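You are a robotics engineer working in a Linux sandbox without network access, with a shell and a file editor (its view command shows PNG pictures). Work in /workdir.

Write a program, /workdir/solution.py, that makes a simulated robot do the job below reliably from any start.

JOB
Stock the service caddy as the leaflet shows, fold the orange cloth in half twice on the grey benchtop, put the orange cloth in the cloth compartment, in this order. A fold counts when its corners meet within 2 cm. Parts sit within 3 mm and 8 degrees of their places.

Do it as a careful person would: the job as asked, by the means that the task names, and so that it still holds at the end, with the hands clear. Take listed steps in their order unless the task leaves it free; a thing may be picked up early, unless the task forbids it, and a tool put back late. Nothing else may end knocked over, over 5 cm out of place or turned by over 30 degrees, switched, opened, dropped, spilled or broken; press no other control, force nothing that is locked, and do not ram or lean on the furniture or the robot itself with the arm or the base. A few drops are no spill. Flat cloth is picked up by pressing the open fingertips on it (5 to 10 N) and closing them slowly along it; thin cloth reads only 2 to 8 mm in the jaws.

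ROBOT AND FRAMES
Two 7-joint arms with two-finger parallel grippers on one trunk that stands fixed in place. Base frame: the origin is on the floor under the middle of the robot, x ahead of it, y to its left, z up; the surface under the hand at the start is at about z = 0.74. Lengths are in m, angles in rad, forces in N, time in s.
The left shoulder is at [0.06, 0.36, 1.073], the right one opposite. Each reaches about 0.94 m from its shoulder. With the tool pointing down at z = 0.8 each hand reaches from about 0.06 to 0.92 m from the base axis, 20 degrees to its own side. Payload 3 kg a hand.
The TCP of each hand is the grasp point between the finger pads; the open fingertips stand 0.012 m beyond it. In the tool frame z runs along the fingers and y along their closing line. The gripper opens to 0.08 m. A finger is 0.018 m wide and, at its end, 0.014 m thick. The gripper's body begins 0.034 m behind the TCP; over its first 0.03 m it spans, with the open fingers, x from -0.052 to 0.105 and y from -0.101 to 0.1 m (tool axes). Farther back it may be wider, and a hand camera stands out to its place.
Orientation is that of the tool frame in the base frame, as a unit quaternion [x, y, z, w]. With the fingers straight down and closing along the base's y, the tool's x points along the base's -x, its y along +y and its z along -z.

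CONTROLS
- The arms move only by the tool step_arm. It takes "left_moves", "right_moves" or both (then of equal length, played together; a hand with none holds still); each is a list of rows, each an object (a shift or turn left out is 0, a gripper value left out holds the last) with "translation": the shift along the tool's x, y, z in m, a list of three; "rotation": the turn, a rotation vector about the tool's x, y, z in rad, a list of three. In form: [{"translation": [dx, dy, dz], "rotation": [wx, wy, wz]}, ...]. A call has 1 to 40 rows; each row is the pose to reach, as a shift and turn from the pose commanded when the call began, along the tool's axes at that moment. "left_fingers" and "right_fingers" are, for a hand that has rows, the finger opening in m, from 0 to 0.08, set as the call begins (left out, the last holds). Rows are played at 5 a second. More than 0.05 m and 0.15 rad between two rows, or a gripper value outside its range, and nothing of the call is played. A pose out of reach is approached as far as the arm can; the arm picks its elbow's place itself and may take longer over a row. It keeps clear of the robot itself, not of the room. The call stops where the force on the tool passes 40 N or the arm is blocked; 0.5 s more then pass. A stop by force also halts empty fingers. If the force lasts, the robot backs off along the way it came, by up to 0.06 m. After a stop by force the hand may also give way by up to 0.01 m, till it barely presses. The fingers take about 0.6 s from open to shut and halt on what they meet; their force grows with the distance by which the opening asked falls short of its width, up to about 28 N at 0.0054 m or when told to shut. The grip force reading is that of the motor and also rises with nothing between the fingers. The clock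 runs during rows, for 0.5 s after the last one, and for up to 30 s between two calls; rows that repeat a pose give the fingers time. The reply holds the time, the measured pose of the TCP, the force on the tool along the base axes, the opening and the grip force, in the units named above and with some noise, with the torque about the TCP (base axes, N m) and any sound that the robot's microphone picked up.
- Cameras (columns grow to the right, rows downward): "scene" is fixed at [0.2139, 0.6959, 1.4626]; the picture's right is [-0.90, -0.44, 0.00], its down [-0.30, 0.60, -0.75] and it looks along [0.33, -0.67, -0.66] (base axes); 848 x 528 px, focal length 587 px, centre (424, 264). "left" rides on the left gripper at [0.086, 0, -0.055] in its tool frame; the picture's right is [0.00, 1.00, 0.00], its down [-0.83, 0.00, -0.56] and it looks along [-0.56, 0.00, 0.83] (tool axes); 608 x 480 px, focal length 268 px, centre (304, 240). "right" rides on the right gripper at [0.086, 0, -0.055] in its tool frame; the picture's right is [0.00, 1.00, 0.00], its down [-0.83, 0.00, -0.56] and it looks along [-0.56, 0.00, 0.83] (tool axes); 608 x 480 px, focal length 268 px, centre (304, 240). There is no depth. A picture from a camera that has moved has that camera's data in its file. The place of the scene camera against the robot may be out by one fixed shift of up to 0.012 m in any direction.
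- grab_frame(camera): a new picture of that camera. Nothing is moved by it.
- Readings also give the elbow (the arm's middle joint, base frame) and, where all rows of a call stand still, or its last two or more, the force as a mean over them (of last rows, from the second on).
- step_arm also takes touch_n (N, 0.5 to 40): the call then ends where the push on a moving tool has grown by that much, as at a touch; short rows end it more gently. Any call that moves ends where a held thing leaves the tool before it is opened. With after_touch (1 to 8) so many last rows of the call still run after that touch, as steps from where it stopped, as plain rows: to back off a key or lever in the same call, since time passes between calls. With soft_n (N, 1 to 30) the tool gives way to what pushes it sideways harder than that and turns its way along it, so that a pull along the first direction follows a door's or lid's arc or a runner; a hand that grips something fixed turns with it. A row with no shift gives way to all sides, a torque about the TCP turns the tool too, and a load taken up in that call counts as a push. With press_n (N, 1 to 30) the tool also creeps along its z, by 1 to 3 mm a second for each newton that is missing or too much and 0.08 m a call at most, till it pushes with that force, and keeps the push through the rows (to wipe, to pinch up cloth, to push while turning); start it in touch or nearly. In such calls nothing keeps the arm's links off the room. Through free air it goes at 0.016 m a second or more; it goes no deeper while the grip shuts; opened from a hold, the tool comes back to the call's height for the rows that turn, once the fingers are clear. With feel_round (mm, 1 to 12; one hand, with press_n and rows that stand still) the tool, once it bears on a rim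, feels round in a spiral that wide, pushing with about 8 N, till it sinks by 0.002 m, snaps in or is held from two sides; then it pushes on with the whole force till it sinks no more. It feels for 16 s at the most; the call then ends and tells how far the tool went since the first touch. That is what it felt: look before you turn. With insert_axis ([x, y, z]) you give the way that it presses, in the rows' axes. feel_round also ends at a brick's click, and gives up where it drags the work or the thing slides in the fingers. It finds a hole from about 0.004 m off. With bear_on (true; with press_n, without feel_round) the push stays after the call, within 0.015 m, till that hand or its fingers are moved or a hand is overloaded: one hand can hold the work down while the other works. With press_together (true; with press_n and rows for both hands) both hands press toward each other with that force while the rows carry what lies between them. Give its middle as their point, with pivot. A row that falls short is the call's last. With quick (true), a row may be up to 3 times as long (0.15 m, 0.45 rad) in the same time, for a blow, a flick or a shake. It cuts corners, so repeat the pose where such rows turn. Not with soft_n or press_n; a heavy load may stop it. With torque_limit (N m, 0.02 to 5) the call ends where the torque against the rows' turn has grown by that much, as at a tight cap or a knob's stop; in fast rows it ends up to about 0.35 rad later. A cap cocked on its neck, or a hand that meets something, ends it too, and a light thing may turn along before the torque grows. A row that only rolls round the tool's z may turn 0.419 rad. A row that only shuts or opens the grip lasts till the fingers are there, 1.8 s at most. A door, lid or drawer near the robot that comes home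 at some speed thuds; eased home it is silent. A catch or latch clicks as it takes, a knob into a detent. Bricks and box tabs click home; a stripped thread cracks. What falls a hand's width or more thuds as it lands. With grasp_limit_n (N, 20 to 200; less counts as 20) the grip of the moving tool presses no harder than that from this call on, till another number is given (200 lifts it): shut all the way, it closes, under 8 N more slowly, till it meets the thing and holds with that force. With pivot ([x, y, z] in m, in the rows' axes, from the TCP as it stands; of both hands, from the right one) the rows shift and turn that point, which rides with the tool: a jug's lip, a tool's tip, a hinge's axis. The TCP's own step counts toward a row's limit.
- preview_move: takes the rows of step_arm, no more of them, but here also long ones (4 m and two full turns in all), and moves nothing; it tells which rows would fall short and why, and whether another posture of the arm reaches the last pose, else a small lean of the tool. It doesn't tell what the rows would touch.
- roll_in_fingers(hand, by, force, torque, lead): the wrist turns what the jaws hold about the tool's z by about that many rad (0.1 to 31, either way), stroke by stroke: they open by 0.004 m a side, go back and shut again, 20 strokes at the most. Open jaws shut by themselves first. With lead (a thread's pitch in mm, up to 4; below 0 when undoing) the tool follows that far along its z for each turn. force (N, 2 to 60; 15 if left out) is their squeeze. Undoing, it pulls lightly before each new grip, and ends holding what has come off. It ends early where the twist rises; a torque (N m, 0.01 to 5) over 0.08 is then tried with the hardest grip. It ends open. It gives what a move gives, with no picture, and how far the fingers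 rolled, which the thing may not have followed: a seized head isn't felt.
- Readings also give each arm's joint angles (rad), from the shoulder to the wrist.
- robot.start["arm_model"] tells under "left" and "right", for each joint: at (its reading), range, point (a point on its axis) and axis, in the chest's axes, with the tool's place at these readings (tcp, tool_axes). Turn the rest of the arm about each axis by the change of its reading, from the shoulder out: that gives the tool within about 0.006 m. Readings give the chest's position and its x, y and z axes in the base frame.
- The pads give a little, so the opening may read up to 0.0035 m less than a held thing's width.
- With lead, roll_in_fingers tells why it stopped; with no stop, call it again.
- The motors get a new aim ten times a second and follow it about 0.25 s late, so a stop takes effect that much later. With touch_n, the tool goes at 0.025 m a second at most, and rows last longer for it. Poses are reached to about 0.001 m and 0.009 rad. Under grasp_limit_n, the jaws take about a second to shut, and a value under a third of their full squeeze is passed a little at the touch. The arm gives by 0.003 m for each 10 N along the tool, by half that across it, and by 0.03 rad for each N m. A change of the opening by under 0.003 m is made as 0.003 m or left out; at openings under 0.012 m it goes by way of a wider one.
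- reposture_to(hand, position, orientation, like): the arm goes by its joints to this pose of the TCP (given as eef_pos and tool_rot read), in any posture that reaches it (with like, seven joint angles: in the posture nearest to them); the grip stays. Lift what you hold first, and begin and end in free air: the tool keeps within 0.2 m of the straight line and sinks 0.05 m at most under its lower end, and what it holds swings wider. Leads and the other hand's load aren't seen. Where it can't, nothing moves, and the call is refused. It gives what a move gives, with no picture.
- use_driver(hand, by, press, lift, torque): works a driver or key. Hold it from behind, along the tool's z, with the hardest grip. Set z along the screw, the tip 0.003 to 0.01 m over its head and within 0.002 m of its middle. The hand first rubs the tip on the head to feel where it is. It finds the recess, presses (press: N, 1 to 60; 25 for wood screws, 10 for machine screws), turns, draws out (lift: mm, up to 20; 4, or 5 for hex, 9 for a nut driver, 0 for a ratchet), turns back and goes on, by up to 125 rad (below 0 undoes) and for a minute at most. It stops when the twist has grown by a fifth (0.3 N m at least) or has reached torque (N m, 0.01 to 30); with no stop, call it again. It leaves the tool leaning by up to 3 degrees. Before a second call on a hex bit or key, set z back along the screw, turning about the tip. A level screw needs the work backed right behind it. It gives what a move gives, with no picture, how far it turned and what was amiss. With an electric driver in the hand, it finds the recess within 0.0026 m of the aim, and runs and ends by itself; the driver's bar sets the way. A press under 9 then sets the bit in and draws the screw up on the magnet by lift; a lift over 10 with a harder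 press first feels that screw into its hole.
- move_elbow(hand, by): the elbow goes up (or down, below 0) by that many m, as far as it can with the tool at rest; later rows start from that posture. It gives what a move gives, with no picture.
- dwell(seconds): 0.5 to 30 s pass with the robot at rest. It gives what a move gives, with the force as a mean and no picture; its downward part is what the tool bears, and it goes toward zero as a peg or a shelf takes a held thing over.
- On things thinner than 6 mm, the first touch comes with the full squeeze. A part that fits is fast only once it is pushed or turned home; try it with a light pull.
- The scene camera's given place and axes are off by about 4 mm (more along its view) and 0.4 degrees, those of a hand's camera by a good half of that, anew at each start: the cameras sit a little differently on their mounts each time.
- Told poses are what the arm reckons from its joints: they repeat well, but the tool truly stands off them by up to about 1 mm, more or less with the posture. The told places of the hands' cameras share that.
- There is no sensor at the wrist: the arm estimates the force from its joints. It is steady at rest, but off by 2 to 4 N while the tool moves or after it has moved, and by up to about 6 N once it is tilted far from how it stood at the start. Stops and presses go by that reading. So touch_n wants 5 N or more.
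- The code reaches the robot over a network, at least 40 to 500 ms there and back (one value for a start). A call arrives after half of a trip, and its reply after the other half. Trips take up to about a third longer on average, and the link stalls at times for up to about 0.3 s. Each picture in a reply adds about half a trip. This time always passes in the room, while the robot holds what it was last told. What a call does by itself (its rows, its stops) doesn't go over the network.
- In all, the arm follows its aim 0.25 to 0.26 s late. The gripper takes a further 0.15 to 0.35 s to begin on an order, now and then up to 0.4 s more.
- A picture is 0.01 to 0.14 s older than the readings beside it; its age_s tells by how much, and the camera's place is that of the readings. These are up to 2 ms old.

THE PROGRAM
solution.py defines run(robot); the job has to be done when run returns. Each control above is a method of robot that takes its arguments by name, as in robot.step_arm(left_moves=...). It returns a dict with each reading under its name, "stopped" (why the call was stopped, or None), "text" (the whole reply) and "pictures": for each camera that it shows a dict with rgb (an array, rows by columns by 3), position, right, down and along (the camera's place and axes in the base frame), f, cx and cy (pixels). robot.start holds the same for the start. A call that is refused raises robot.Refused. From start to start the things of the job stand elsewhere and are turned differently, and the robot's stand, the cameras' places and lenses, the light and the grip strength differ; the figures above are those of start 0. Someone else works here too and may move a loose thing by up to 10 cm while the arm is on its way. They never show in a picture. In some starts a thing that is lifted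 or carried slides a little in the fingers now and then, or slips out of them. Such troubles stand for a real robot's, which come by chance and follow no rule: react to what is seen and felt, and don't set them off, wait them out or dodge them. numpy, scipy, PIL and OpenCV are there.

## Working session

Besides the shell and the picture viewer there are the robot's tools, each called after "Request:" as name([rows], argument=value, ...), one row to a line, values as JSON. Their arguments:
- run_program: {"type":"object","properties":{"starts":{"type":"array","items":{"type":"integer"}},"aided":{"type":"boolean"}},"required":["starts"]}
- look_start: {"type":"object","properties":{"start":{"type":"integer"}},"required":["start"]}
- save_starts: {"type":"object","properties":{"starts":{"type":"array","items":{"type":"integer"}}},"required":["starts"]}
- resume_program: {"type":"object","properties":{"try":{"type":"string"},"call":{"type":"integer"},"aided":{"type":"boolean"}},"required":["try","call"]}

Start 0 reads:
t: 0.0
left_eef_pos: [0.6182, 0.206, 1.0881]
left_tool_rot: [0.001, 1.0, 0.0, 0.0]
left_force: [0.0, 0.0, 0.0]
left_ft_torque: [0.0, 0.0, 0.0]
left_grip_width: 0.08
left_finger_force: 0.0
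left_joint angles: [0.192, 0.082, 0.079, 1.922, -0.007, 1.138, 0.272]
left_elbow: [0.165, 0.333, 1.381]
right_eef_pos: [0.5716, -0.1841, 1.0006]
right_tool_rot: [0.0, 1.0, 0.0, 0.0]
right_force: [0.0, 0.0, 0.0]
right_ft_torque: [0.0, 0.0, 0.0]
right_grip_width: 0.08
right_finger_force: 0.0
right_joint angles: [0.243, 0.063, 0.091, 2.183, -0.007, 0.895, 0.337]
right_elbow: [0.1569, -0.3279, 1.3831]
chest position: [-0.0, -0.0, 1.0731]
chest axes: [[1.0, 0.0, 0.0], [0.0, 1.0, 0.0], [0.0, 0.0, 1.0]]
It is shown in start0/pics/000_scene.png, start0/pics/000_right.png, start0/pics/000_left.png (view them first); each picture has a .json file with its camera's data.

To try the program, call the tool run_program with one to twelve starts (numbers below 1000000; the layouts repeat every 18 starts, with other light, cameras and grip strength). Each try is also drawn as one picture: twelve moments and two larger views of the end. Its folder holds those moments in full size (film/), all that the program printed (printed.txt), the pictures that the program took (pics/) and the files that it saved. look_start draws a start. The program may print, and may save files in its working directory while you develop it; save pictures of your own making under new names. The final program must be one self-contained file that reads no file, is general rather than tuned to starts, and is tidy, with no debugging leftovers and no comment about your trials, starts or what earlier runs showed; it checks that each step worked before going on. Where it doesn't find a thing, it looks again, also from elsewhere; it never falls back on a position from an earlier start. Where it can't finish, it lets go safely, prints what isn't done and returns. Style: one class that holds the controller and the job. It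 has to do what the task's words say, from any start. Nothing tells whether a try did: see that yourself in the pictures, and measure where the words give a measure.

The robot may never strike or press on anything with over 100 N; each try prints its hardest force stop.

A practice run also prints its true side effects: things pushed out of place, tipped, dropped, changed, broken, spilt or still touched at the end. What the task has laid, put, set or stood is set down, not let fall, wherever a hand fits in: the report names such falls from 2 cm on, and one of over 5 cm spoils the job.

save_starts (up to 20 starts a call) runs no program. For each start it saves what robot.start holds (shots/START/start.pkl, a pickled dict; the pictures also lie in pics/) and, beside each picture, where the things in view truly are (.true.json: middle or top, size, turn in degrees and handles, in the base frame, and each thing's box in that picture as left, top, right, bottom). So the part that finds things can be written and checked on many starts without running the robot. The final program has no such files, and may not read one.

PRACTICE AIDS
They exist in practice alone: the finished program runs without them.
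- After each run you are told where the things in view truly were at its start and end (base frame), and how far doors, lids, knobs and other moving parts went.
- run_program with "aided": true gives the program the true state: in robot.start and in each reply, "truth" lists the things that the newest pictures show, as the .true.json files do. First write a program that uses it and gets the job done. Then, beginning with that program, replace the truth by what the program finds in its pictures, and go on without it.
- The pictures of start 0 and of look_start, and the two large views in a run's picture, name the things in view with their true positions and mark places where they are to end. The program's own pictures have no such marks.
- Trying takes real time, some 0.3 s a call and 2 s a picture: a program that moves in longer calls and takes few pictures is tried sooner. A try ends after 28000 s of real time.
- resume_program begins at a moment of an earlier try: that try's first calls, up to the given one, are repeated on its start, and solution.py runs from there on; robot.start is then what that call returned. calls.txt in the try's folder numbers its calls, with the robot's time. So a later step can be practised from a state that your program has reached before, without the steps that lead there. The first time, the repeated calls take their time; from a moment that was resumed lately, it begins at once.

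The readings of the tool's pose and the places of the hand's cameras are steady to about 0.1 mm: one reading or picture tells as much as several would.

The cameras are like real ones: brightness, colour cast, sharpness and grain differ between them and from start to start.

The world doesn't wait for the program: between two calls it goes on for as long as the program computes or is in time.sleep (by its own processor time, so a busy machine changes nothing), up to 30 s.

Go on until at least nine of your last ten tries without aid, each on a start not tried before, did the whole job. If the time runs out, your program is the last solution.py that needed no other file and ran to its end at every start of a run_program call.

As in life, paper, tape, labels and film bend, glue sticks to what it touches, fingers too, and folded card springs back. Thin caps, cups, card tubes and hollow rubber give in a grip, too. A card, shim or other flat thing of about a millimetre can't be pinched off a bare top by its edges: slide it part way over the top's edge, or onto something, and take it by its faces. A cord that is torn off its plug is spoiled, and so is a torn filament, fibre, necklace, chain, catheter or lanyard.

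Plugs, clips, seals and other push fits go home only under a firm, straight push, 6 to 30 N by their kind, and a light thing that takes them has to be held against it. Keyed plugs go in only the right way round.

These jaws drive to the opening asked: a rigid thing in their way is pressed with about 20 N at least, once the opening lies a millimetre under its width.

```bash
cd /workdir; ls -laR . | head -50; cat start0/pics/*.json; nproc; free -g; python3 -V; pip list 2>/dev/null
```

```text
.:
total 16
drwxr-xr-x  4 agent agent 4096 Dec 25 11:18 .
drwxr-xr-x 22 root  root  4096 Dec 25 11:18 ..
drwxr-xr-x  2 agent agent 4096 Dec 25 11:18 pics
drwxr-xr-x  3 agent agent 4096 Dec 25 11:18 start0

./pics:
total 8
drwxr-xr-x 2 agent agent 4096 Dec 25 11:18 .
drwxr-xr-x 4 agent agent 4096 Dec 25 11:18 ..

./start0:
total 12
drwxr-xr-x 3 agent agent 4096 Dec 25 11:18 .
drwxr-xr-x 4 agent agent 4096 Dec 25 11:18 ..
drwxr-xr-x 2 agent agent 4096 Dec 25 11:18 pics

./start0/pics:
total 1480
drwxr-xr-x 2 agent agent   4096 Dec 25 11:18 .
drwxr-xr-x 3 agent agent   4096 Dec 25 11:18 ..
-rw-r--r-- 1 agent agent    192 Jan  1  1970 000_left.json
-rw-r--r-- 1 agent agent 437158 Jan  1  1970 000_left.png
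-rw-r--r-- 1 agent agent    197 Jan  1  1970 000_right.json
-rw-r--r-- 1 agent agent 464167 Jan  1  1970 000_right.png
-rw-r--r-- 1 agent agent    198 Jan  1  1970 000_scene.json
-rw-r--r-- 1 agent agent 586853 Jan  1  1970 000_scene.png
{"position": [0.5341, 0.2061, 1.1419], "right": [0.0005, 1.0, -0.0008], "down": [0.8274, 0.0, 0.5617], "along": [0.5617, -0.001, -0.8274], "f": 268.4, "cx": 304.0, "cy": 240.0, "age_s": 0.049}{"position": [0.4865, -0.1843, 1.0561], "right": [-0.0006, 1.0, -0.0007], "down": [0.8275, 0.001, 0.5614], "along": [0.5614, -0.0002, -0.8275], "f": 268.4, "cx": 304.0, "cy": 240.0, "age_s": 0.022}{"position": [0.2139, 0.6959, 1.4626], "right": [-0.8958, -0.4444, 0.0], "down": [-0.2954, 0.5956, -0.747], "along": [0.3319, -0.6692, -0.6648], "f": 586.8, "cx": 424.0, "cy": 264.0, "age_s": 0.021}2
               total        used        free      shared  buff/cache   available
Mem:               3           0           3           0           0           3
Swap:              0           0           0
Python 3.13.15
```

View /workdir/start0/pics/000_scene.png

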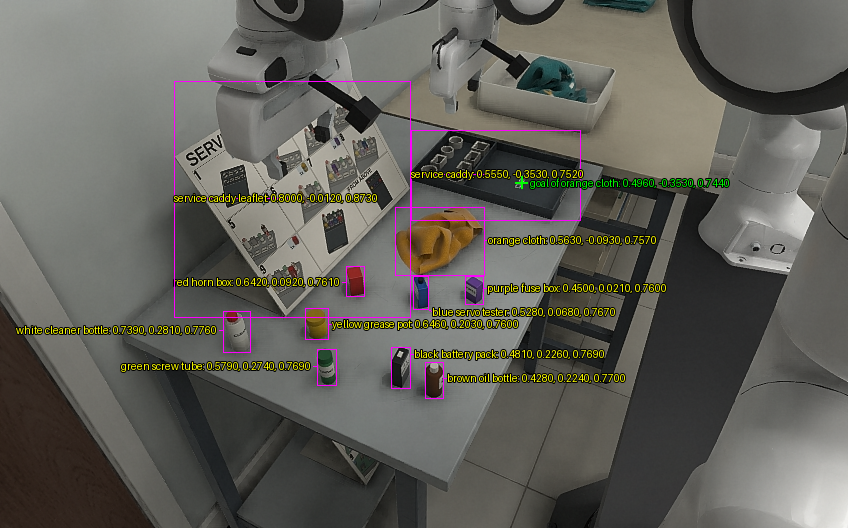

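View /workdir/start0/pics/000_right.png

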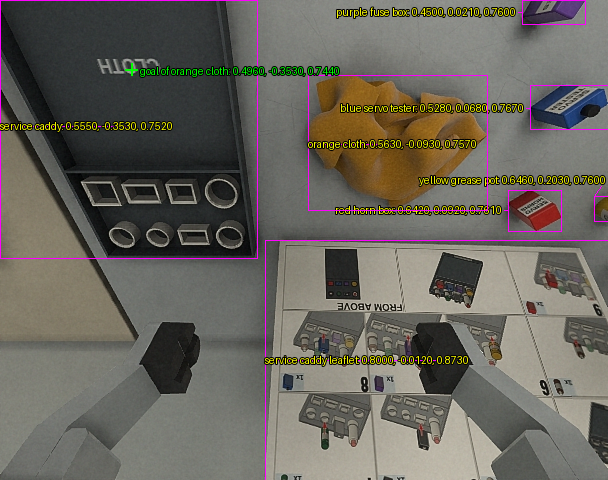

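View /workdir/start0/pics/000_left.png

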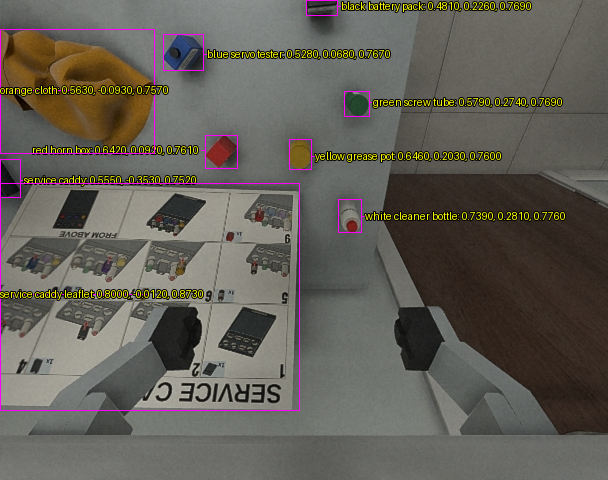

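Request:
save_starts(starts=[0,1,2,3,4,5,6,7,8,9,10,11,12,13,14,15,16,17])

```text
shots/0: start.pkl, pics/000_scene.true.json, pics/000_right.true.json, pics/000_left.true.json
shots/1: start.pkl, pics/000_scene.true.json, pics/000_right.true.json, pics/000_left.true.json
shots/2: start.pkl, pics/000_scene.true.json, pics/000_right.true.json, pics/000_left.true.json
shots/3: start.pkl, pics/000_scene.true.json, pics/000_right.true.json, pics/000_left.true.json
shots/4: start.pkl, pics/000_scene.true.json, pics/000_right.true.json, pics/000_left.true.json
shots/5: start.pkl, pics/000_scene.true.json, pics/000_right.true.json, pics/000_left.true.json
shots/6: start.pkl, pics/000_scene.true.json, pics/000_right.true.json, pics/000_left.true.json
shots/7: start.pkl, pics/000_scene.true.json, pics/000_right.true.json, pics/000_left.true.json
shots/8: start.pkl, pics/000_scene.true.json, pics/000_right.true.json, pics/000_left.true.json
shots/9: start.pkl, pics/000_scene.true.json, pics/000_right.true.json, pics/000_left.true.json
shots/10: start.pkl, pics/000_scene.true.json, pics/000_right.true.json, pics/000_left.true.json
shots/11: start.pkl, pics/000_scene.true.json, pics/000_right.true.json, pics/000_left.true.json
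shots/12: start.pkl, pics/000_scene.true.json, pics/000_right.true.json, pics/000_left.true.json
shots/13: start.pkl, pics/000_scene.true.json, pics/000_right.true.json, pics/000_left.true.json
shots/14: start.pkl, pics/000_scene.true.json, pics/000_right.true.json, pics/000_left.true.json
shots/15: start.pkl, pics/000_scene.true.json, pics/000_right.true.json, pics/000_left.true.json
shots/16: start.pkl, pics/000_scene.true.json, pics/000_right.true.json, pics/000_left.true.json
shots/17: start.pkl, pics/000_scene.true.json, pics/000_right.true.json, pics/000_left.true.json
```

```bash
cd /workdir; ls -R shots | head -40; python3 -c "
import numpy, scipy, cv2, PIL; print(numpy.__version__, scipy.__version__, cv2.__version__, PIL.__version__)
import pkgutil; print([m.name for m in pkgutil.iter_modules() if 'site-packages' in str(m.module_finder)])"; which gcc g++ cc clang
```

```text
shots:
0
1
10
11
12
13
14
15
16
17
2
3
4
5
6
7
8
9

shots/0:
pics
start.pkl

shots/0/pics:
000_left.json
000_left.png
000_left.true.json
000_right.json
000_right.png
000_right.true.json
000_scene.json
000_scene.png
000_scene.true.json

shots/1:
pics
start.pkl

shots/1/pics:
2.3.5 1.16.1 4.12.0 12.3.0
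['OpenGL', 'PIL', 'absl', 'etils', 'fsspec', 'glfw', 'importlib_resources', 'mujoco', 'numpy', 'scipy', 'typing_extensions', 'zipp']which: no gcc in (/usr/local/sbin:/usr/local/bin:/usr/sbin:/usr/bin:/sbin:/bin)
which: no g++ in (/usr/local/sbin:/usr/local/bin:/usr/sbin:/usr/bin:/sbin:/bin)
which: no cc in (/usr/local/sbin:/usr/local/bin:/usr/sbin:/usr/bin:/sbin:/bin)
which: no clang in (/usr/local/sbin:/usr/local/bin:/usr/sbin:/usr/bin:/sbin:/bin)
```

```bash
cd /workdir; cat shots/0/pics/000_scene.true.json; echo; cat shots/1/pics/000_scene.true.json; echo; python3 -c "
import pickle
s=pickle.load(open('shots/0/start.pkl','rb'))
for k,v in s.items():
    if k=='pictures':
        for c,p in v.items(): print(c,{a:(b if a!='rgb' else b.shape) for a,b in p.items()})
    else: print(k,repr(v))
"
python3 -c "
from PIL import Image
for k in range(3):
    W=Image.new('RGB',(848*2,528*3))
    for i in range(6):
        W.paste(Image.open(f'shots/{k*6+i}/pics/000_scene.png'),(848*(i%2),528*(i//2)))
    W.save(f'/tmp/m{k}.png')
"
```

```text
{"time_s": 0.0, "things": [{"name": "white cleaner bottle", "centre": [0.739, 0.281, 0.776], "size": [0.028, 0.028, 0.072], "yaw": -87.0, "tilt": 0, "foot_top_z": [0.74, 0.812], "box": [223, 311, 250, 352]}, {"name": "black battery pack", "centre": [0.481, 0.226, 0.769], "size": [0.03, 0.016, 0.059], "yaw": -85.0, "tilt": 0, "foot_top_z": [0.74, 0.799], "box": [391, 347, 410, 388]}, {"name": "green screw tube", "centre": [0.579, 0.274, 0.769], "size": [0.022, 0.022, 0.058], "yaw": -154.0, "tilt": 0, "foot_top_z": [0.74, 0.798], "box": [317, 349, 336, 385]}, {"name": "brown oil bottle", "centre": [0.428, 0.224, 0.77], "size": [0.025, 0.025, 0.06], "yaw": -32.0, "tilt": 0, "foot_top_z": [0.74, 0.8], "box": [425, 362, 443, 398]}, {"name": "yellow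 grease pot", "centre": [0.646, 0.203, 0.76], "size": [0.031, 0.031, 0.04], "yaw": 83.0, "tilt": 0, "foot_top_z": [0.74, 0.78], "box": [305, 308, 328, 339]}, {"name": "purple fuse box", "centre": [0.45, 0.021, 0.76], "size": [0.024, 0.018, 0.04], "yaw": -17.0, "tilt": 0, "foot_top_z": [0.74, 0.78], "box": [465, 276, 483, 304]}, {"name": "blue servo tester", "centre": [0.528, 0.068, 0.767], "size": [0.032, 0.017, 0.054], "yaw": 132.0, "tilt": 0, "foot_top_z": [0.74, 0.794], "box": [413, 276, 428, 309]}, {"name": "red horn box", "centre": [0.642, 0.092, 0.761], "size": [0.028, 0.024, 0.042], "yaw": 133.0, "tilt": 0, "foot_top_z": [0.74, 0.782], "box": [346, 266, 364, 296]}, {"name": "orange cloth", "centre": [0.563, -0.093, 0.757], "corners": [[0.503, -0.148, 0.753], [0.557, -0.18, 0.758], [0.652, -0.069, 0.741], [0.558, 0.013, 0.747]], "top_z": 0.796, "own_corners": [[0.652, -0.069, 0.741], [0.584, -0.129, 0.74], [0.512, -0.116, 0.777], [0.596, -0.027, 0.746]], "lies_open": 0.22, "box": [395, 207, 484, 275]}, {"name": "grey benchtop", "top": [0.642, -0.075, 0.74], "size": [0.82, 0.565], "yaw": -90.0}, {"name": "cloth compartment", "top": [0.496, -0.353, 0.744], "size": [0.192, 0.19], "yaw": -90.0}, {"name": "service caddy", "centre": [0.555, -0.353, 0.752], "size": [0.2, 0.316, 0.024], "yaw": -90.0, "tilt": 0, "foot_top_z": [0.74, 0.764], "box": [411, 130, 580, 220]}, {"name": "service caddy leaflet", "centre": [0.8, -0.012, 0.873], "size": [0.42, 0.193, 0.265], "yaw": -92.0, "tilt": 0, "foot_top_z": [0.74, 1.005], "box": [174, 81, 410, 317]}]}
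{"time_s": 0.0, "things": [{"name": "white cleaner bottle", "centre": [0.459, 0.33, 0.776], "size": [0.028, 0.028, 0.072], "yaw": 22.0, "tilt": 0, "foot_top_z": [0.74, 0.812], "box": [241, 243, 264, 264]}, {"name": "black battery pack", "centre": [0.608, 0.089, 0.769], "size": [0.03, 0.016, 0.059], "yaw": -7.0, "tilt": 0, "foot_top_z": [0.74, 0.799], "box": [386, 217, 401, 241]}, {"name": "green screw tube", "centre": [0.844, 0.235, 0.769], "size": [0.022, 0.022, 0.058], "yaw": 165.0, "tilt": 0, "foot_top_z": [0.74, 0.798], "box": [366, 94, 378, 117]}, {"name": "brown oil bottle", "centre": [0.642, 0.3, 0.77], "size": [0.025, 0.025, 0.06], "yaw": 80.0, "tilt": 0, "foot_top_z": [0.74, 0.8], "box": [297, 169, 313, 189]}, {"name": "yellow grease pot", "centre": [0.79, 0.235, 0.76], "size": [0.031, 0.031, 0.04], "yaw": -88.0, "tilt": 0, "foot_top_z": [0.74, 0.78], "box": [354, 118, 370, 140]}, {"name": "purple fuse box", "centre": [0.491, 0.055, 0.76], "size": [0.024, 0.018, 0.04], "yaw": -73.0, "tilt": 0, "foot_top_z": [0.74, 0.78], "box": [381, 282, 395, 296]}, {"name": "blue servo tester", "centre": [0.677, 0.07, 0.767], "size": [0.032, 0.017, 0.054], "yaw": -146.0, "tilt": 0, "foot_top_z": [0.74, 0.794], "box": [410, 191, 421, 214]}, {"name": "red horn box", "centre": [0.649, 0.13, 0.761], "size": [0.028, 0.024, 0.042], "yaw": -15.0, "tilt": 0, "foot_top_z": [0.74, 0.782], "box": [374, 194, 392, 217]}, {"name": "orange cloth", "centre": [0.601, -0.024, 0.759], "corners": [[0.502, -0.005, 0.753], [0.54, -0.087, 0.753], [0.705, -0.006, 0.743], [0.61, 0.059, 0.743]], "top_z": 0.796, "own_corners": [[0.705, -0.006, 0.743], [0.648, -0.066, 0.741], [0.545, -0.014, 0.741], [0.658, 0.035, 0.756]], "lies_open": 0.24, "box": [408, 206, 479, 301]}, {"name": "grey benchtop", "top":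 [0.693, -0.075, 0.74], "size": [0.82, 0.565], "yaw": -90.0}, {"name": "cloth compartment", "top": [0.546, -0.353, 0.744], "size": [0.192, 0.19], "yaw": -90.0}, {"name": "service caddy", "centre": [0.605, -0.353, 0.752], "size": [0.2, 0.316, 0.024], "yaw": -90.0, "tilt": 0, "foot_top_z": [0.74, 0.764], "box": [527, 282, 668, 375]}, {"name": "service caddy leaflet", "centre": [0.879, -0.039, 0.873], "size": [0.42, 0.193, 0.265], "yaw": -91.0, "tilt": 0, "foot_top_z": [0.74, 1.005], "box": [390, 6, 645, 195]}]}
stopped None
text 't: 0.0\nleft_eef_pos: [0.6182, 0.206, 1.0881]\nleft_tool_rot: [0.001, 1.0, 0.0, 0.0]\nleft_force: [0.0, 0.0, 0.0]\nleft_ft_torque: [0.0, 0.0, 0.0]\nleft_grip_width: 0.08\nleft_finger_force: 0.0\nleft_joint angles: [0.192, 0.082, 0.079, 1.922, -0.007, 1.138, 0.272]\nleft_elbow: [0.165, 0.333, 1.381]\nright_eef_pos: [0.5716, -0.1841, 1.0006]\nright_tool_rot: [0.0, 1.0, 0.0, 0.0]\nright_force: [0.0, 0.0, 0.0]\nright_ft_torque: [0.0, 0.0, 0.0]\nright_grip_width: 0.08\nright_finger_force: 0.0\nright_joint angles: [0.243, 0.063, 0.091, 2.183, -0.007, 0.895, 0.337]\nright_elbow: [0.1569, -0.3279, 1.3831]\nchest position: [-0.0, -0.0, 1.0731]\nchest axes: [[1.0, 0.0, 0.0], [0.0, 1.0, 0.0], [0.0, 0.0, 1.0]]'
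t 0.0
left_eef_pos [0.6182, 0.206, 1.0881]
left_tool_rot [0.001, 1.0, 0.0, 0.0]
left_force [0.0, 0.0, 0.0]
left_ft_torque [0.0, 0.0, 0.0]
left_grip_width 0.08
left_finger_force 0.0
left_joint angles [0.192, 0.082, 0.079, 1.922, -0.007, 1.138, 0.272]
left_elbow [0.165, 0.333, 1.381]
right_eef_pos [0.5716, -0.1841, 1.0006]
right_tool_rot [0.0, 1.0, 0.0, 0.0]
right_force [0.0, 0.0, 0.0]
right_ft_torque [0.0, 0.0, 0.0]
right_grip_width 0.08
right_finger_force 0.0
right_joint angles [0.243, 0.063, 0.091, 2.183, -0.007, 0.895, 0.337]
right_elbow [0.1569, -0.3279, 1.3831]
chest position [-0.0, -0.0, 1.0731]
chest axes [[1.0, 0.0, 0.0], [0.0, 1.0, 0.0], [0.0, 0.0, 1.0]]
scene {'position': array([0.2139, 0.6959, 1.4626]), 'right': array([-0.8958, -0.4444,  0.    ]), 'down': array([-0.2954,  0.5956, -0.747 ]), 'along': array([ 0.3319, -0.6692, -0.6648]), 'f': 586.8, 'cx': 424.0, 'cy': 264.0, 'age_s': 0.021, 'rgb': (528, 848, 3)}
right {'position': array([ 0.4865, -0.1843,  1.0561]), 'right': array([-6.e-04,  1.e+00, -7.e-04]), 'down': array([0.8275, 0.001 , 0.5614]), 'along': array([ 5.614e-01, -2.000e-04, -8.275e-01]), 'f': 268.4, 'cx': 304.0, 'cy': 240.0, 'age_s': 0.022, 'rgb': (480, 608, 3)}
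left {'position': array([0.5341, 0.2061, 1.1419]), 'right': array([ 5.e-04,  1.e+00, -8.e-04]), 'down': array([0.8274, 0.    , 0.5617]), 'along': array([ 0.5617, -0.001 , -0.8274]), 'f': 268.4, 'cx': 304.0, 'cy': 240.0, 'age_s': 0.049, 'rgb': (480, 608, 3)}
arm_model {'left': {'at': [0.19251, 0.08221, 0.07854, 1.92196, -0.00663, 1.13778, 0.27262], 'range': [[-2.86234, 2.86234], [-1.72788, 1.72788], [-2.86234, 2.86234], [0.10472, 3.03687], [-2.86234, 2.86234], [-0.57596, 3.12414], [-3.64774, 2.07694]], 'point': [[0.06, 0.36, 0.0], [0.06, 0.36, 0.0], [0.0855, 0.355, 0.3149], [0.1647, 0.333, 0.3082], [0.5337, 0.2299, 0.2219], [0.5337, 0.2299, 0.2219], [0.6184, 0.2061, 0.1149]], 'axis': [[0.0, 0.0, -1.0], [0.1914, 0.9815, 0.0], [-0.0806, 0.0157, -0.9966], [0.2676, 0.9635, -0.0065], [-0.8738, 0.2455, 0.4197], [0.2703, 0.9628, -0.0004], [0.0002, 0.0003, 1.0]], 'slides': [False, False, False, False, False, False, False], 'tcp': [0.6184, 0.2061, 0.0149], 'tool_axes': [[-1.0, 0.0011, 0.0002], [0.0011, 1.0, -0.0003], [-0.0002, -0.0003, -1.0]]}, 'right': {'at': [0.24208, 0.06266, 0.09006, 2.18376, -0.00768, 0.8957, 0.3365], 'range': [[-2.86234, 2.86234], [-1.72788, 1.72788], [-2.86234, 2.86234], [0.10472, 3.03687], [-2.86234, 2.86234], [-0.57596, 3.12414], [-3.64774, 2.07694]], 'point': [[0.06, -0.36, 0.0], [0.06, -0.36, 0.0], [0.0792, -0.3553, 0.3154], [0.1571, -0.3284, 0.3102], [0.4888, -0.213, 0.1345], [0.4888, -0.213, 0.1345], [0.5719, -0.184, 0.0275]], 'axis': [[0.0, 0.0, 1.0], [-0.2397, 0.9709, 0.0], [0.0608, 0.015, 0.998], [-0.3258, 0.9454, 0.0056], [0.7367, 0.2576, -0.6253], [-0.3303, 0.9439, -0.0003], [-0.0002, -0.0004, -1.0]], 'slides': [False, False, False, False, False, False, False], 'tcp': [0.5718, -0.1841, -0.0725], 'tool_axes': [[-1.0, 0.0, 0.0002], [0.0, 1.0, -0.0004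], [-0.0002, -0.0004, -1.0]]}}
```

View /tmp/m0.png

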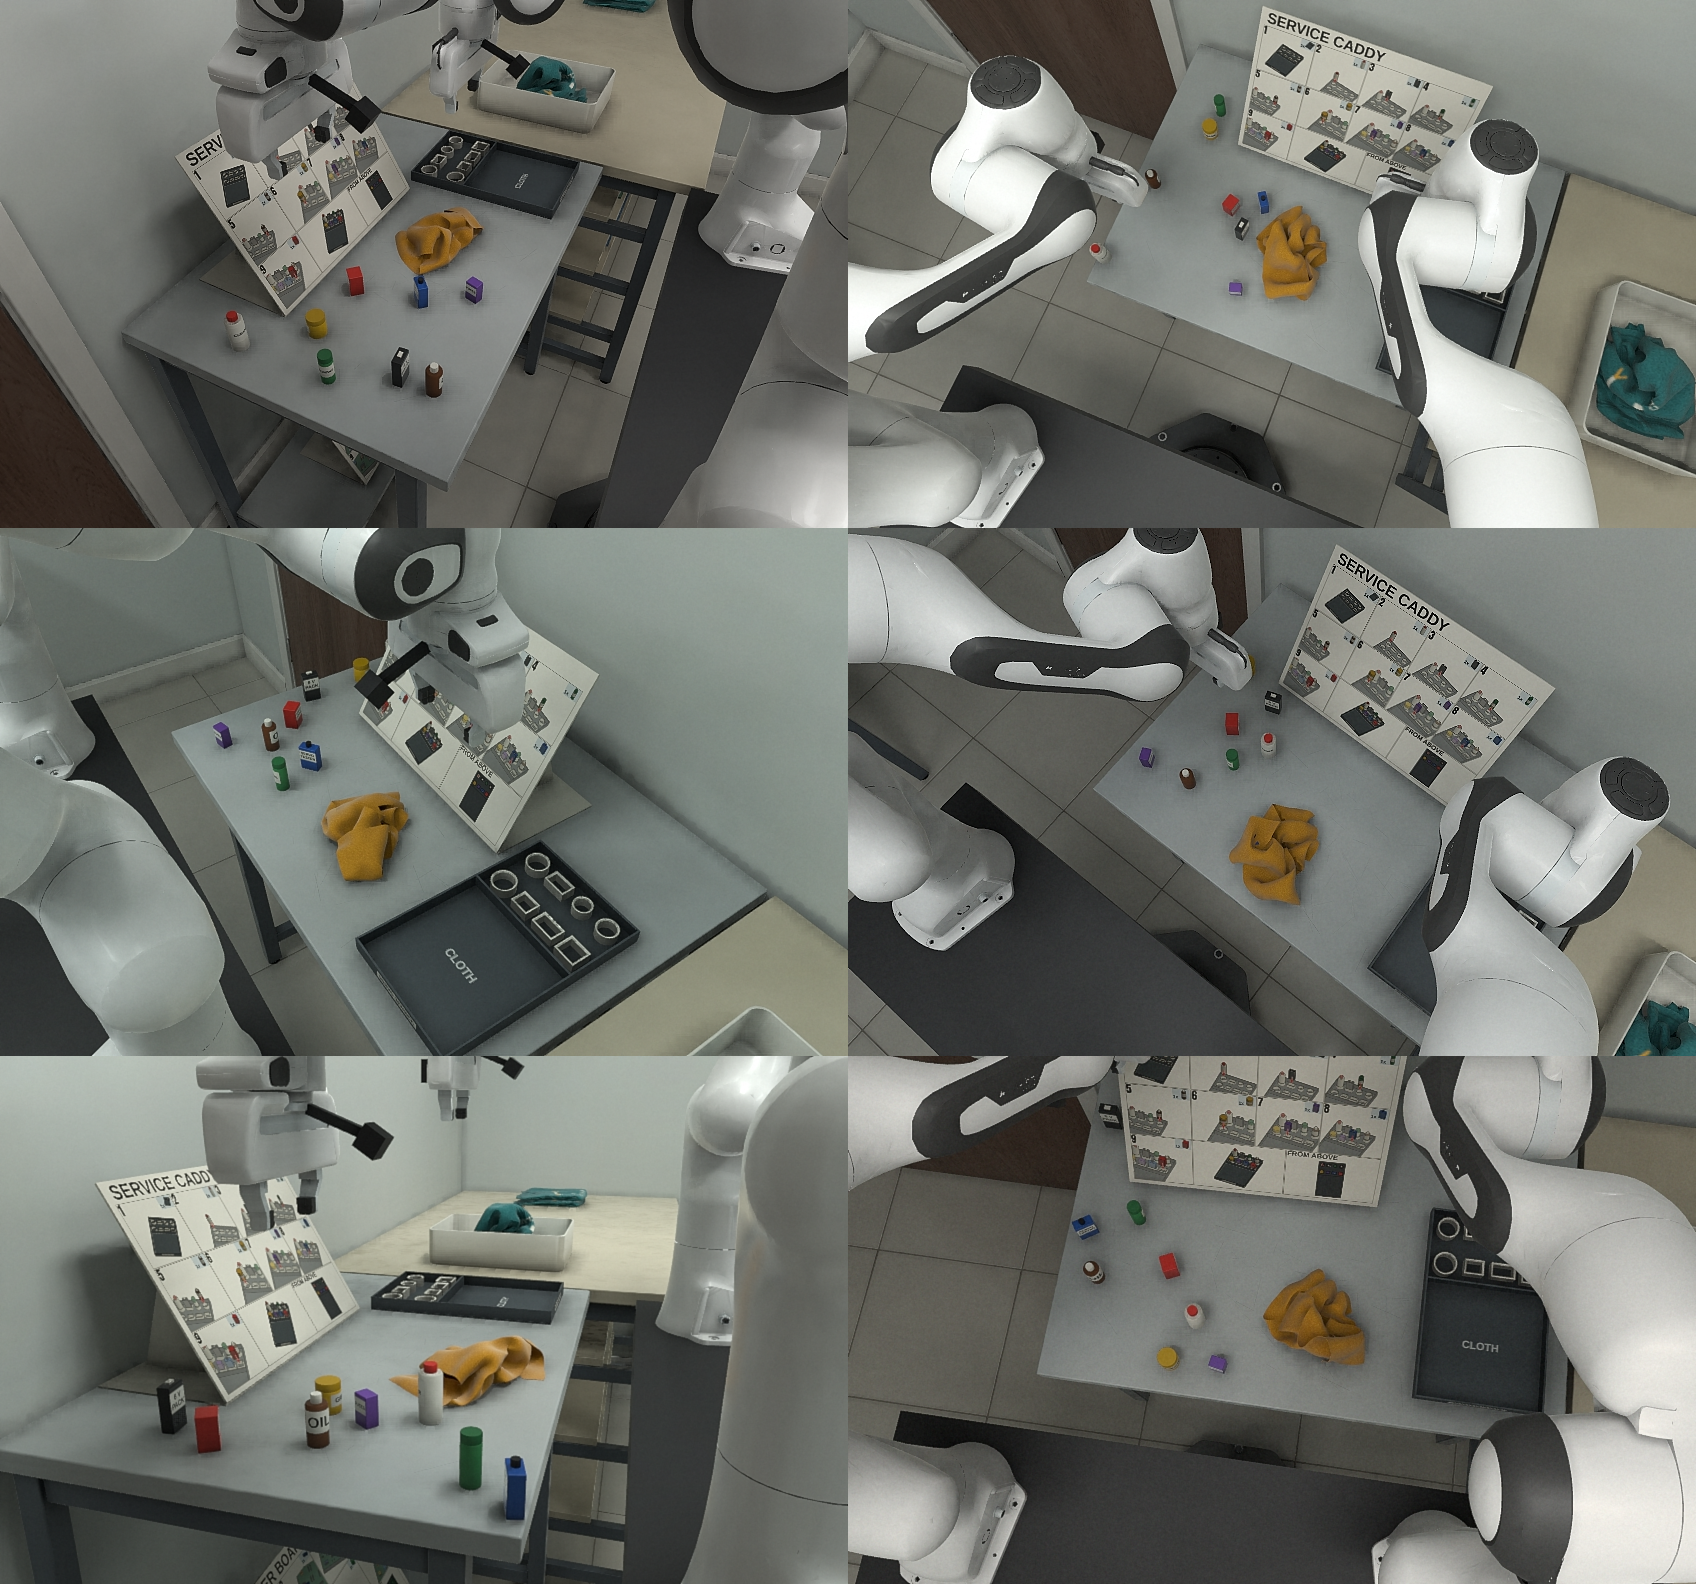

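View /tmp/m1.png

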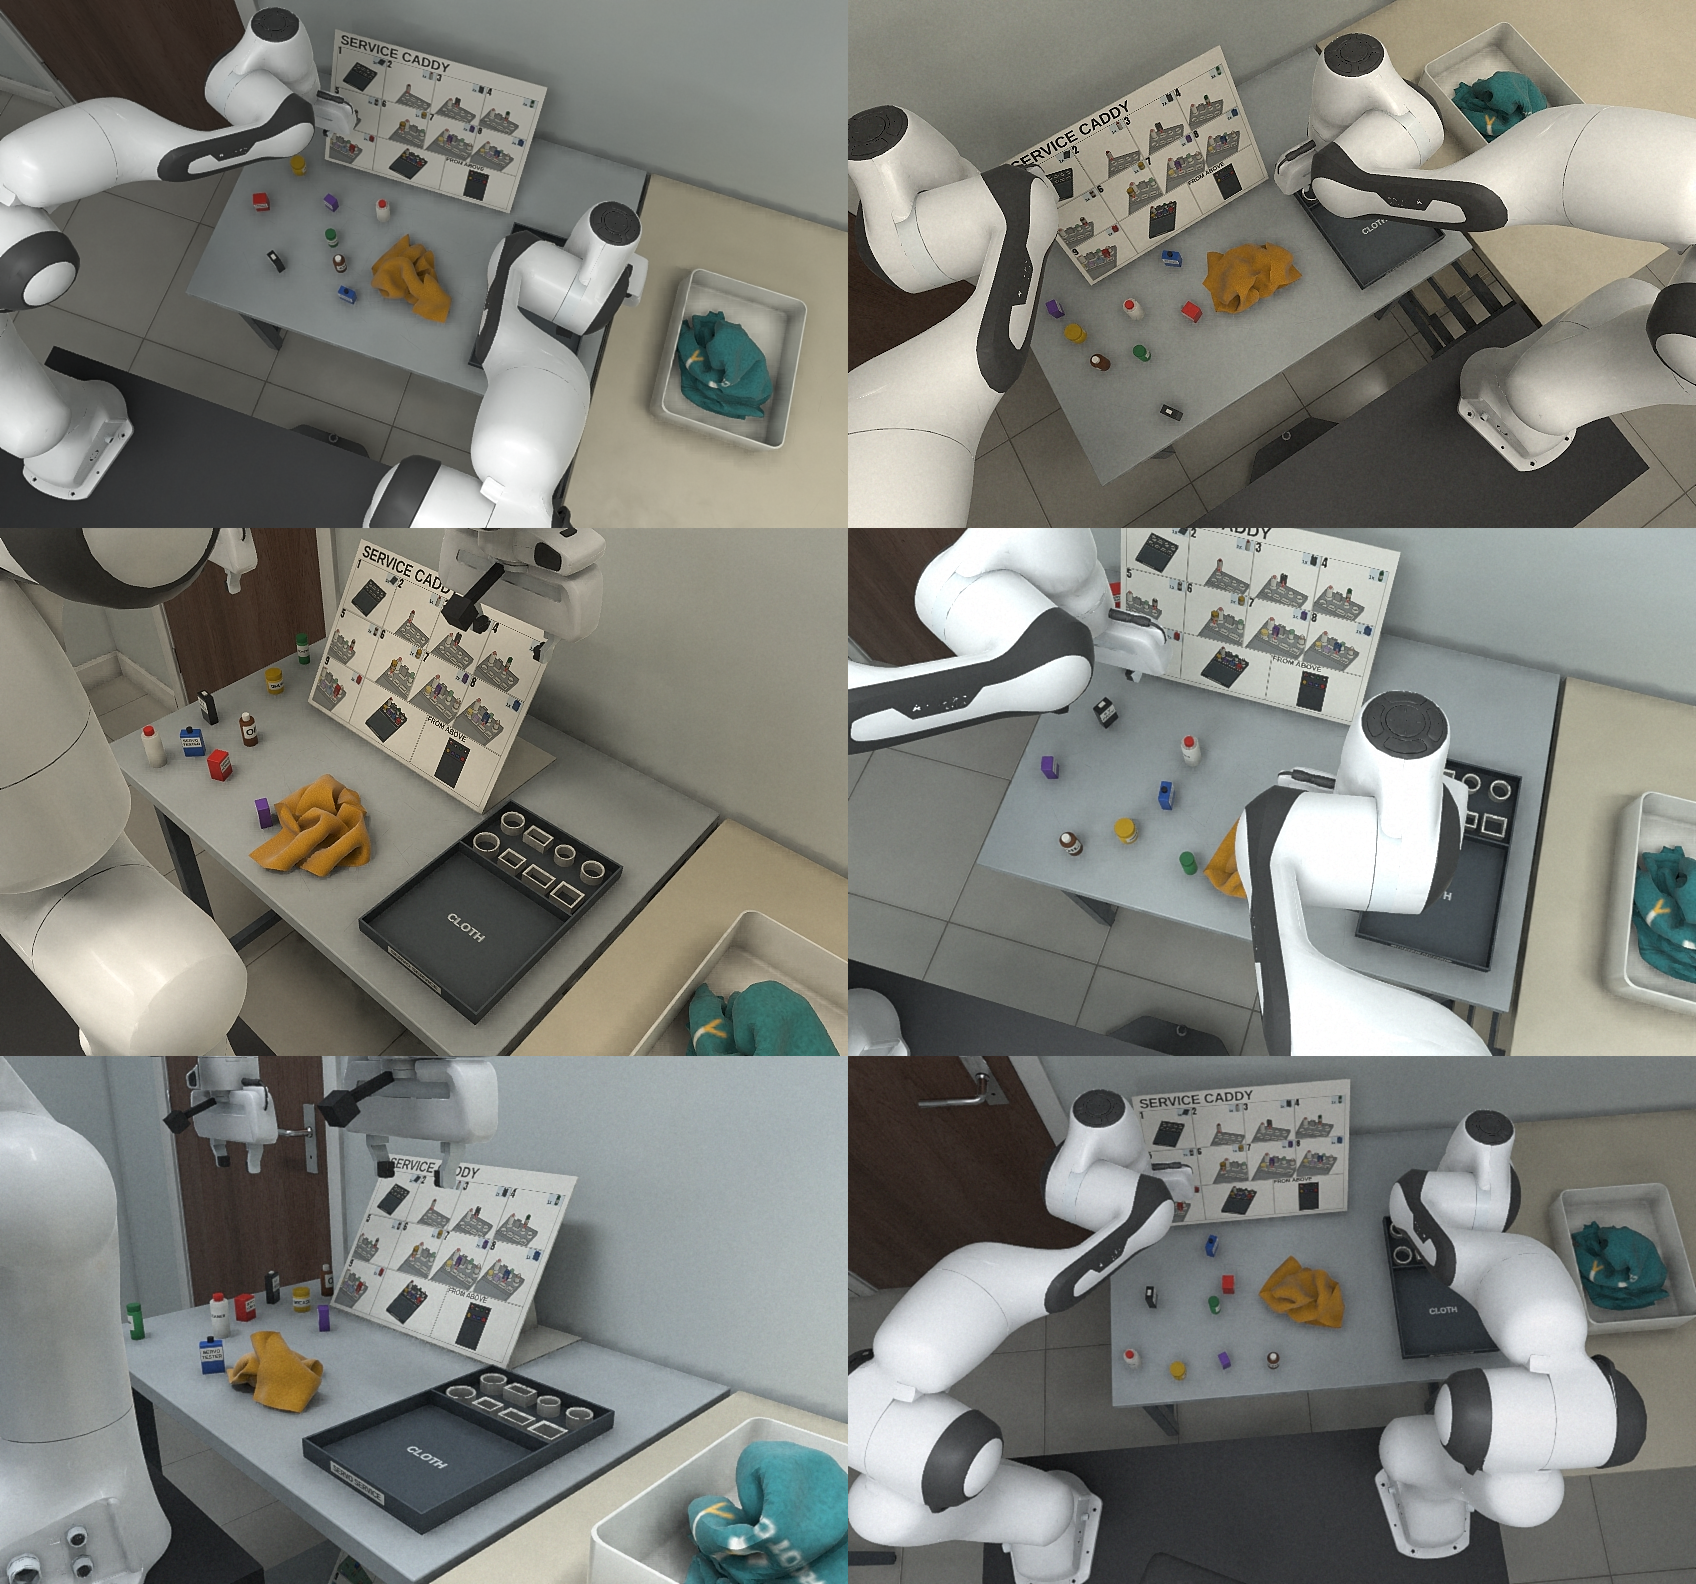

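```bash
cd /workdir; python3 -c "
import json,pickle,glob
for i in range(18):
    T={}
    for f in glob.glob(f'shots/{i}/pics/*.true.json'):
        for t in json.load(open(f))['things']: T[t['name']]=t
    s=pickle.load(open(f'shots/{i}/start.pkl','rb'))
    print(i,'L',s['left_eef_pos'],'R',s['right_eef_pos'],'cam',s['pictures']['scene']['position'],s['pictures']['scene']['f'],s['pictures']['left']['f'],s['pictures']['right']['f'])
    print('   ',[(n.split()[-1],T[n].get('top',T[n].get('centre')),T[n].get('yaw')) for n in ['grey benchtop','service caddy','service caddy leaflet','orange cloth'] if n in T], T['orange cloth']['lies_open'])
    print('   ',[(n.split()[0],t['centre'][:2]) for n,t in T.items() if 'size' in t and t['size'][0]<0.05])
"
```

```text
0 L [0.6182, 0.206, 1.0881] R [0.5716, -0.1841, 1.0006] cam [0.2139 0.6959 1.4626] 586.8 268.4 268.4
    [('benchtop', [0.642, -0.075, 0.74], -90.0), ('caddy', [0.555, -0.353, 0.752], -90.0), ('leaflet', [0.8, -0.012, 0.873], -92.0), ('cloth', [0.563, -0.093, 0.757], None)] 0.22
    [('white', [0.739, 0.281]), ('black', [0.481, 0.226]), ('green', [0.579, 0.274]), ('brown', [0.428, 0.224]), ('yellow', [0.646, 0.203]), ('purple', [0.45, 0.021]), ('blue', [0.528, 0.068]), ('red', [0.642, 0.092])]
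1 L [0.5047, 0.2751, 1.0792] R [0.6312, -0.2215, 1.0632] cam [ 0.2994 -0.0977  1.9049] 590.6 268.4 268.4
    [('benchtop', [0.693, -0.075, 0.74], -90.0), ('caddy', [0.605, -0.353, 0.752], -90.0), ('leaflet', [0.879, -0.039, 0.873], -91.0), ('cloth', [0.601, -0.024, 0.759], None)] 0.24
    [('white', [0.459, 0.33]), ('black', [0.608, 0.089]), ('green', [0.844, 0.235]), ('brown', [0.642, 0.3]), ('yellow', [0.79, 0.235]), ('purple', [0.491, 0.055]), ('blue', [0.677, 0.07]), ('red', [0.649, 0.13])]
2 L [0.6553, 0.2002, 1.0259] R [0.4463, -0.2954, 1.0607] cam [ 0.0687 -0.8127  1.5372] 710.6 268.4 268.4
    [('benchtop', [0.543, -0.125, 0.74], -90.0), ('caddy', [0.455, -0.403, 0.752], -90.0), ('leaflet', [0.652, -0.067, 0.873], -91.0), ('cloth', [0.41, -0.131, 0.758], None)] 0.23
    [('white', [0.696, 0.245]), ('black', [0.511, 0.242]), ('green', [0.355, 0.042]), ('brown', [0.385, 0.148]), ('yellow', [0.623, 0.245]), ('purple', [0.318, 0.204]), ('blue', [0.418, 0.062]), ('red', [0.446, 0.188])]
3 L [0.5248, 0.1841, 1.0125] R [0.573, -0.3701, 1.003] cam [ 0.2048 -0.2176  1.8715] 627.0 268.4 268.4
    [('benchtop', [0.593, -0.125, 0.74], -90.0), ('caddy', [0.505, -0.403, 0.752], -90.0), ('leaflet', [0.777, -0.063, 0.873], -92.0), ('cloth', [0.413, -0.062, 0.762], None)] 0.24
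    [('white', [0.561, 0.076]), ('black', [0.639, 0.124]), ('green', [0.499, 0.112]), ('brown', [0.42, 0.155]), ('yellow', [0.674, 0.217]), ('purple', [0.406, 0.246]), ('red', [0.558, 0.161])]
4 L [0.5072, 0.1952, 0.9968] R [0.4721, -0.3338, 1.0758] cam [0.1775 0.8218 1.1075] 706.2 268.4 268.4
    [('benchtop', [0.543, -0.125, 0.74], -90.0), ('caddy', [0.455, -0.403, 0.752], -90.0), ('leaflet', [0.729, -0.082, 0.873], -91.0), ('cloth', [0.364, -0.044, 0.758], None)] 0.25
    [('white', [0.388, 0.097]), ('black', [0.663, 0.199]), ('green', [0.312, 0.223]), ('brown', [0.49, 0.187]), ('yellow', [0.513, 0.105]), ('purple', [0.456, 0.128]), ('blue', [0.264, 0.255]), ('red', [0.6, 0.226])]
5 L [0.6338, 0.2193, 1.0399] R [0.6075, -0.3027, 1.0374] cam [ 0.1178 -0.1073  1.8942] 725.3 268.4 268.4
    [('benchtop', [0.543, -0.125, 0.74], -90.0), ('caddy', [0.455, -0.403, 0.752], -90.0), ('leaflet', [0.698, 0.0, 0.873], -88.0), ('cloth', [0.389, -0.144, 0.761], None)] 0.21
    [('white', [0.373, 0.054]), ('black', [0.698, 0.254]), ('green', [0.532, 0.179]), ('brown', [0.423, 0.228]), ('yellow', [0.301, 0.086]), ('purple', [0.304, 0.007]), ('blue', [0.498, 0.258]), ('red', [0.452, 0.111])]
6 L [0.6654, 0.1141, 1.011] R [0.525, -0.4291, 1.0103] cam [ 0.0935 -0.2994  2.1782] 725.3 268.4 268.4
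    [('benchtop', [0.643, -0.125, 0.74], -90.0), ('caddy', [0.555, -0.403, 0.752], -90.0), ('leaflet', [0.828, -0.075, 0.873], -89.0), ('cloth', [0.523, -0.14, 0.76], None)] 0.22
    [('white', [0.643, -0.035]), ('black', [0.466, 0.134]), ('green', [0.551, 0.044]), ('brown', [0.506, 0.009]), ('yellow', [0.687, 0.175]), ('purple', [0.628, 0.077]), ('blue', [0.448, -0.029]), ('red', [0.581, 0.217])]
7 L [0.6264, 0.2264, 1.0826] R [0.4985, -0.2549, 1.0021] cam [0.1706 0.0658 1.8537] 585.4 268.4 268.4
    [('benchtop', [0.592, -0.075, 0.74], -90.0), ('caddy', [0.505, -0.353, 0.752], -90.0), ('leaflet', [0.742, -0.017, 0.873], -89.0), ('cloth', [0.487, -0.084, 0.757], None)] 0.23
    [('white', [0.544, 0.141]), ('black', [0.34, 0.174]), ('green', [0.463, 0.168]), ('brown', [0.491, 0.241]), ('yellow', [0.566, 0.256]), ('purple', [0.63, 0.268]), ('blue', [0.597, 0.03]), ('red', [0.483, 0.051])]
8 L [0.5181, 0.1853, 1.0148] R [0.5902, -0.3262, 1.0857] cam [-0.0287 -0.7648  1.5357] 725.3 268.4 268.4
    [('benchtop', [0.593, -0.125, 0.74], -90.0), ('caddy', [0.505, -0.403, 0.752], -90.0), ('leaflet', [0.722, -0.073, 0.873], -91.0), ('cloth', [0.437, -0.129, 0.756], None)] 0.29
    [('white', [0.349, 0.187]), ('black', [0.477, 0.224]), ('green', [0.716, 0.253]), ('brown', [0.488, 0.121]), ('yellow', [0.616, 0.216]), ('purple', [0.385, -0.053]), ('blue', [0.406, 0.164]), ('red', [0.404, 0.086])]
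9 L [0.5795, 0.1014, 1.0544] R [0.4565, -0.2681, 1.0375] cam [ 0.1768 -0.2344  1.8429] 725.3 268.4 268.4
    [('benchtop', [0.642, -0.125, 0.74], -90.0), ('caddy', [0.555, -0.403, 0.752], -90.0), ('leaflet', [0.836, -0.016, 0.873], -90.0), ('cloth', [0.471, -0.148, 0.756], None)] 0.23
    [('white', [0.611, 0.02]), ('black', [0.64, 0.178]), ('green', [0.432, -0.033]), ('brown', [0.414, 0.152]), ('yellow', [0.458, 0.078]), ('purple', [0.526, 0.234]), ('blue', [0.529, 0.036]), ('red', [0.87, 0.243])]
10 L [0.4785, 0.0787, 1.0158] R [0.4181, -0.4088, 1.0554] cam [-0.0882 -0.9782  1.1658] 725.3 268.4 268.4
    [('benchtop', [0.543, -0.175, 0.74], -90.0), ('caddy', [0.455, -0.453, 0.752], -90.0), ('leaflet', [0.736, -0.137, 0.873], -89.0), ('cloth', [0.378, -0.168, 0.762], None)] 0.21
    [('white', [0.418, 0.068]), ('black', [0.577, 0.17]), ('green', [0.313, 0.154]), ('brown', [0.678, 0.138]), ('yellow', [0.59, 0.093]), ('purple', [0.56, -0.02]), ('blue', [0.338, -0.058]), ('red', [0.49, 0.117])]
11 L [0.5148, 0.124, 1.0857] R [0.4884, -0.4117, 1.0111] cam [-0.0651 -0.0619  2.1922] 725.3 268.4 268.4
    [('benchtop', [0.543, -0.175, 0.74], -90.0), ('caddy', [0.455, -0.453, 0.752], -90.0), ('leaflet', [0.736, -0.067, 0.873], -90.0), ('cloth', [0.446, -0.164, 0.759], None)] 0.23
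    [('white', [0.336, 0.195]), ('black', [0.467, 0.154]), ('green', [0.438, 0.024]), ('brown', [0.311, -0.088]), ('yellow', [0.307, 0.105]), ('purple', [0.32, 0.011]), ('blue', [0.574, 0.022]), ('red', [0.484, -0.008])]
12 L [0.4804, 0.0648, 0.9924] R [0.5235, -0.4382, 1.0675] cam [-0.0113 -0.8447  1.5522] 642.0 268.4 268.4
    [('benchtop', [0.543, -0.225, 0.74], -90.0), ('caddy', [0.455, -0.503, 0.752], -90.0), ('leaflet', [0.736, -0.19, 0.873], -91.0), ('cloth', [0.467, -0.157, 0.76], None)] 0.24
    [('white', [0.38, 0.059]), ('black', [0.579, 0.038]), ('green', [0.327, 0.048]), ('brown', [0.337, -0.136]), ('yellow', [0.705, 0.097]), ('purple', [0.455, 0.07]), ('blue', [0.364, -0.023]), ('red', [0.589, 0.171])]
13 L [0.5048, 0.1594, 1.0716] R [0.5805, -0.2086, 1.0426] cam [0.2714 0.8556 1.0936] 725.3 268.4 268.4
    [('benchtop', [0.693, -0.075, 0.74], -90.0), ('caddy', [0.605, -0.353, 0.752], -90.0), ('leaflet', [0.883, 0.003, 0.873], -89.0), ('cloth', [0.525, -0.131, 0.755], None)] 0.32
    [('white', [0.524, 0.124]), ('black', [0.442, 0.254]), ('green', [0.736, 0.278]), ('brown', [0.641, 0.257]), ('yellow', [0.655, 0.166]), ('purple', [0.478, 0.174]), ('blue', [0.686, 0.095]), ('red', [0.459, 0.068])]
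14 L [0.4065, 0.058, 1.0732] R [0.4344, -0.3465, 1.0177] cam [-0.0062 -0.9725  1.3117] 725.3 268.4 268.4
    [('benchtop', [0.543, -0.175, 0.74], -90.0), ('caddy', [0.455, -0.453, 0.752], -90.0), ('leaflet', [0.697, -0.092, 0.873], -88.0), ('cloth', [0.359, -0.193, 0.758], None)] 0.21
    [('white', [0.476, 0.104]), ('black', [0.368, 0.134]), ('green', [0.488, 0.059]), ('brown', [0.299, 0.126]), ('yellow', [0.381, -0.027]), ('purple', [0.32, -0.047]), ('blue', [0.569, 0.179]), ('red', [0.561, 0.111])]
15 L [0.6124, 0.2946, 1.0325] R [0.5618, -0.2479, 1.0025] cam [0.1733 0.1023 1.8888] 594.9 268.4 268.4
    [('benchtop', [0.543, -0.075, 0.74], -90.0), ('caddy', [0.455, -0.353, 0.752], -90.0), ('leaflet', [0.722, -0.013, 0.873], -91.0), ('cloth', [0.504, -0.031, 0.754], None)] 0.24
    [('white', [0.314, 0.112]), ('black', [0.349, 0.032]), ('green', [0.527, 0.233]), ('brown', [0.449, 0.154]), ('yellow', [0.59, 0.277]), ('purple', [0.684, 0.246]), ('blue', [0.475, 0.284]), ('red', [0.519, 0.112])]
16 L [0.5704, 0.206, 1.0079] R [0.4765, -0.2339, 1.0232] cam [ 0.1185 -0.2336  2.1705] 725.3 268.4 268.4
    [('benchtop', [0.693, -0.075, 0.74], -90.0), ('caddy', [0.605, -0.353, 0.752], -90.0), ('leaflet', [0.857, -0.018, 0.873], -88.0), ('cloth', [0.578, -0.038, 0.757], None)] 0.26
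    [('white', [0.777, 0.244]), ('black', [0.719, 0.026]), ('green', [0.602, 0.112]), ('brown', [0.569, 0.244]), ('yellow', [0.889, 0.235]), ('purple', [0.487, 0.254]), ('blue', [0.482, 0.171]), ('red', [0.571, 0.183])]
17 L [0.6296, 0.1803, 1.0851] R [0.5649, -0.229, 1.0351] cam [ 0.1534 -0.9504  1.1014] 695.7 268.4 268.4
    [('benchtop', [0.693, -0.075, 0.74], -90.0), ('caddy', [0.605, -0.353, 0.752], -90.0), ('leaflet', [0.881, -0.025, 0.873], -90.0), ('cloth', [0.509, -0.018, 0.755], None)] 0.31
    [('white', [0.703, 0.238]), ('black', [0.556, 0.091]), ('green', [0.508, 0.196]), ('brown', [0.56, 0.314]), ('yellow', [0.766, 0.261]), ('purple', [0.531, 0.146]), ('blue', [0.714, 0.047]), ('red', [0.694, 0.126])]
```

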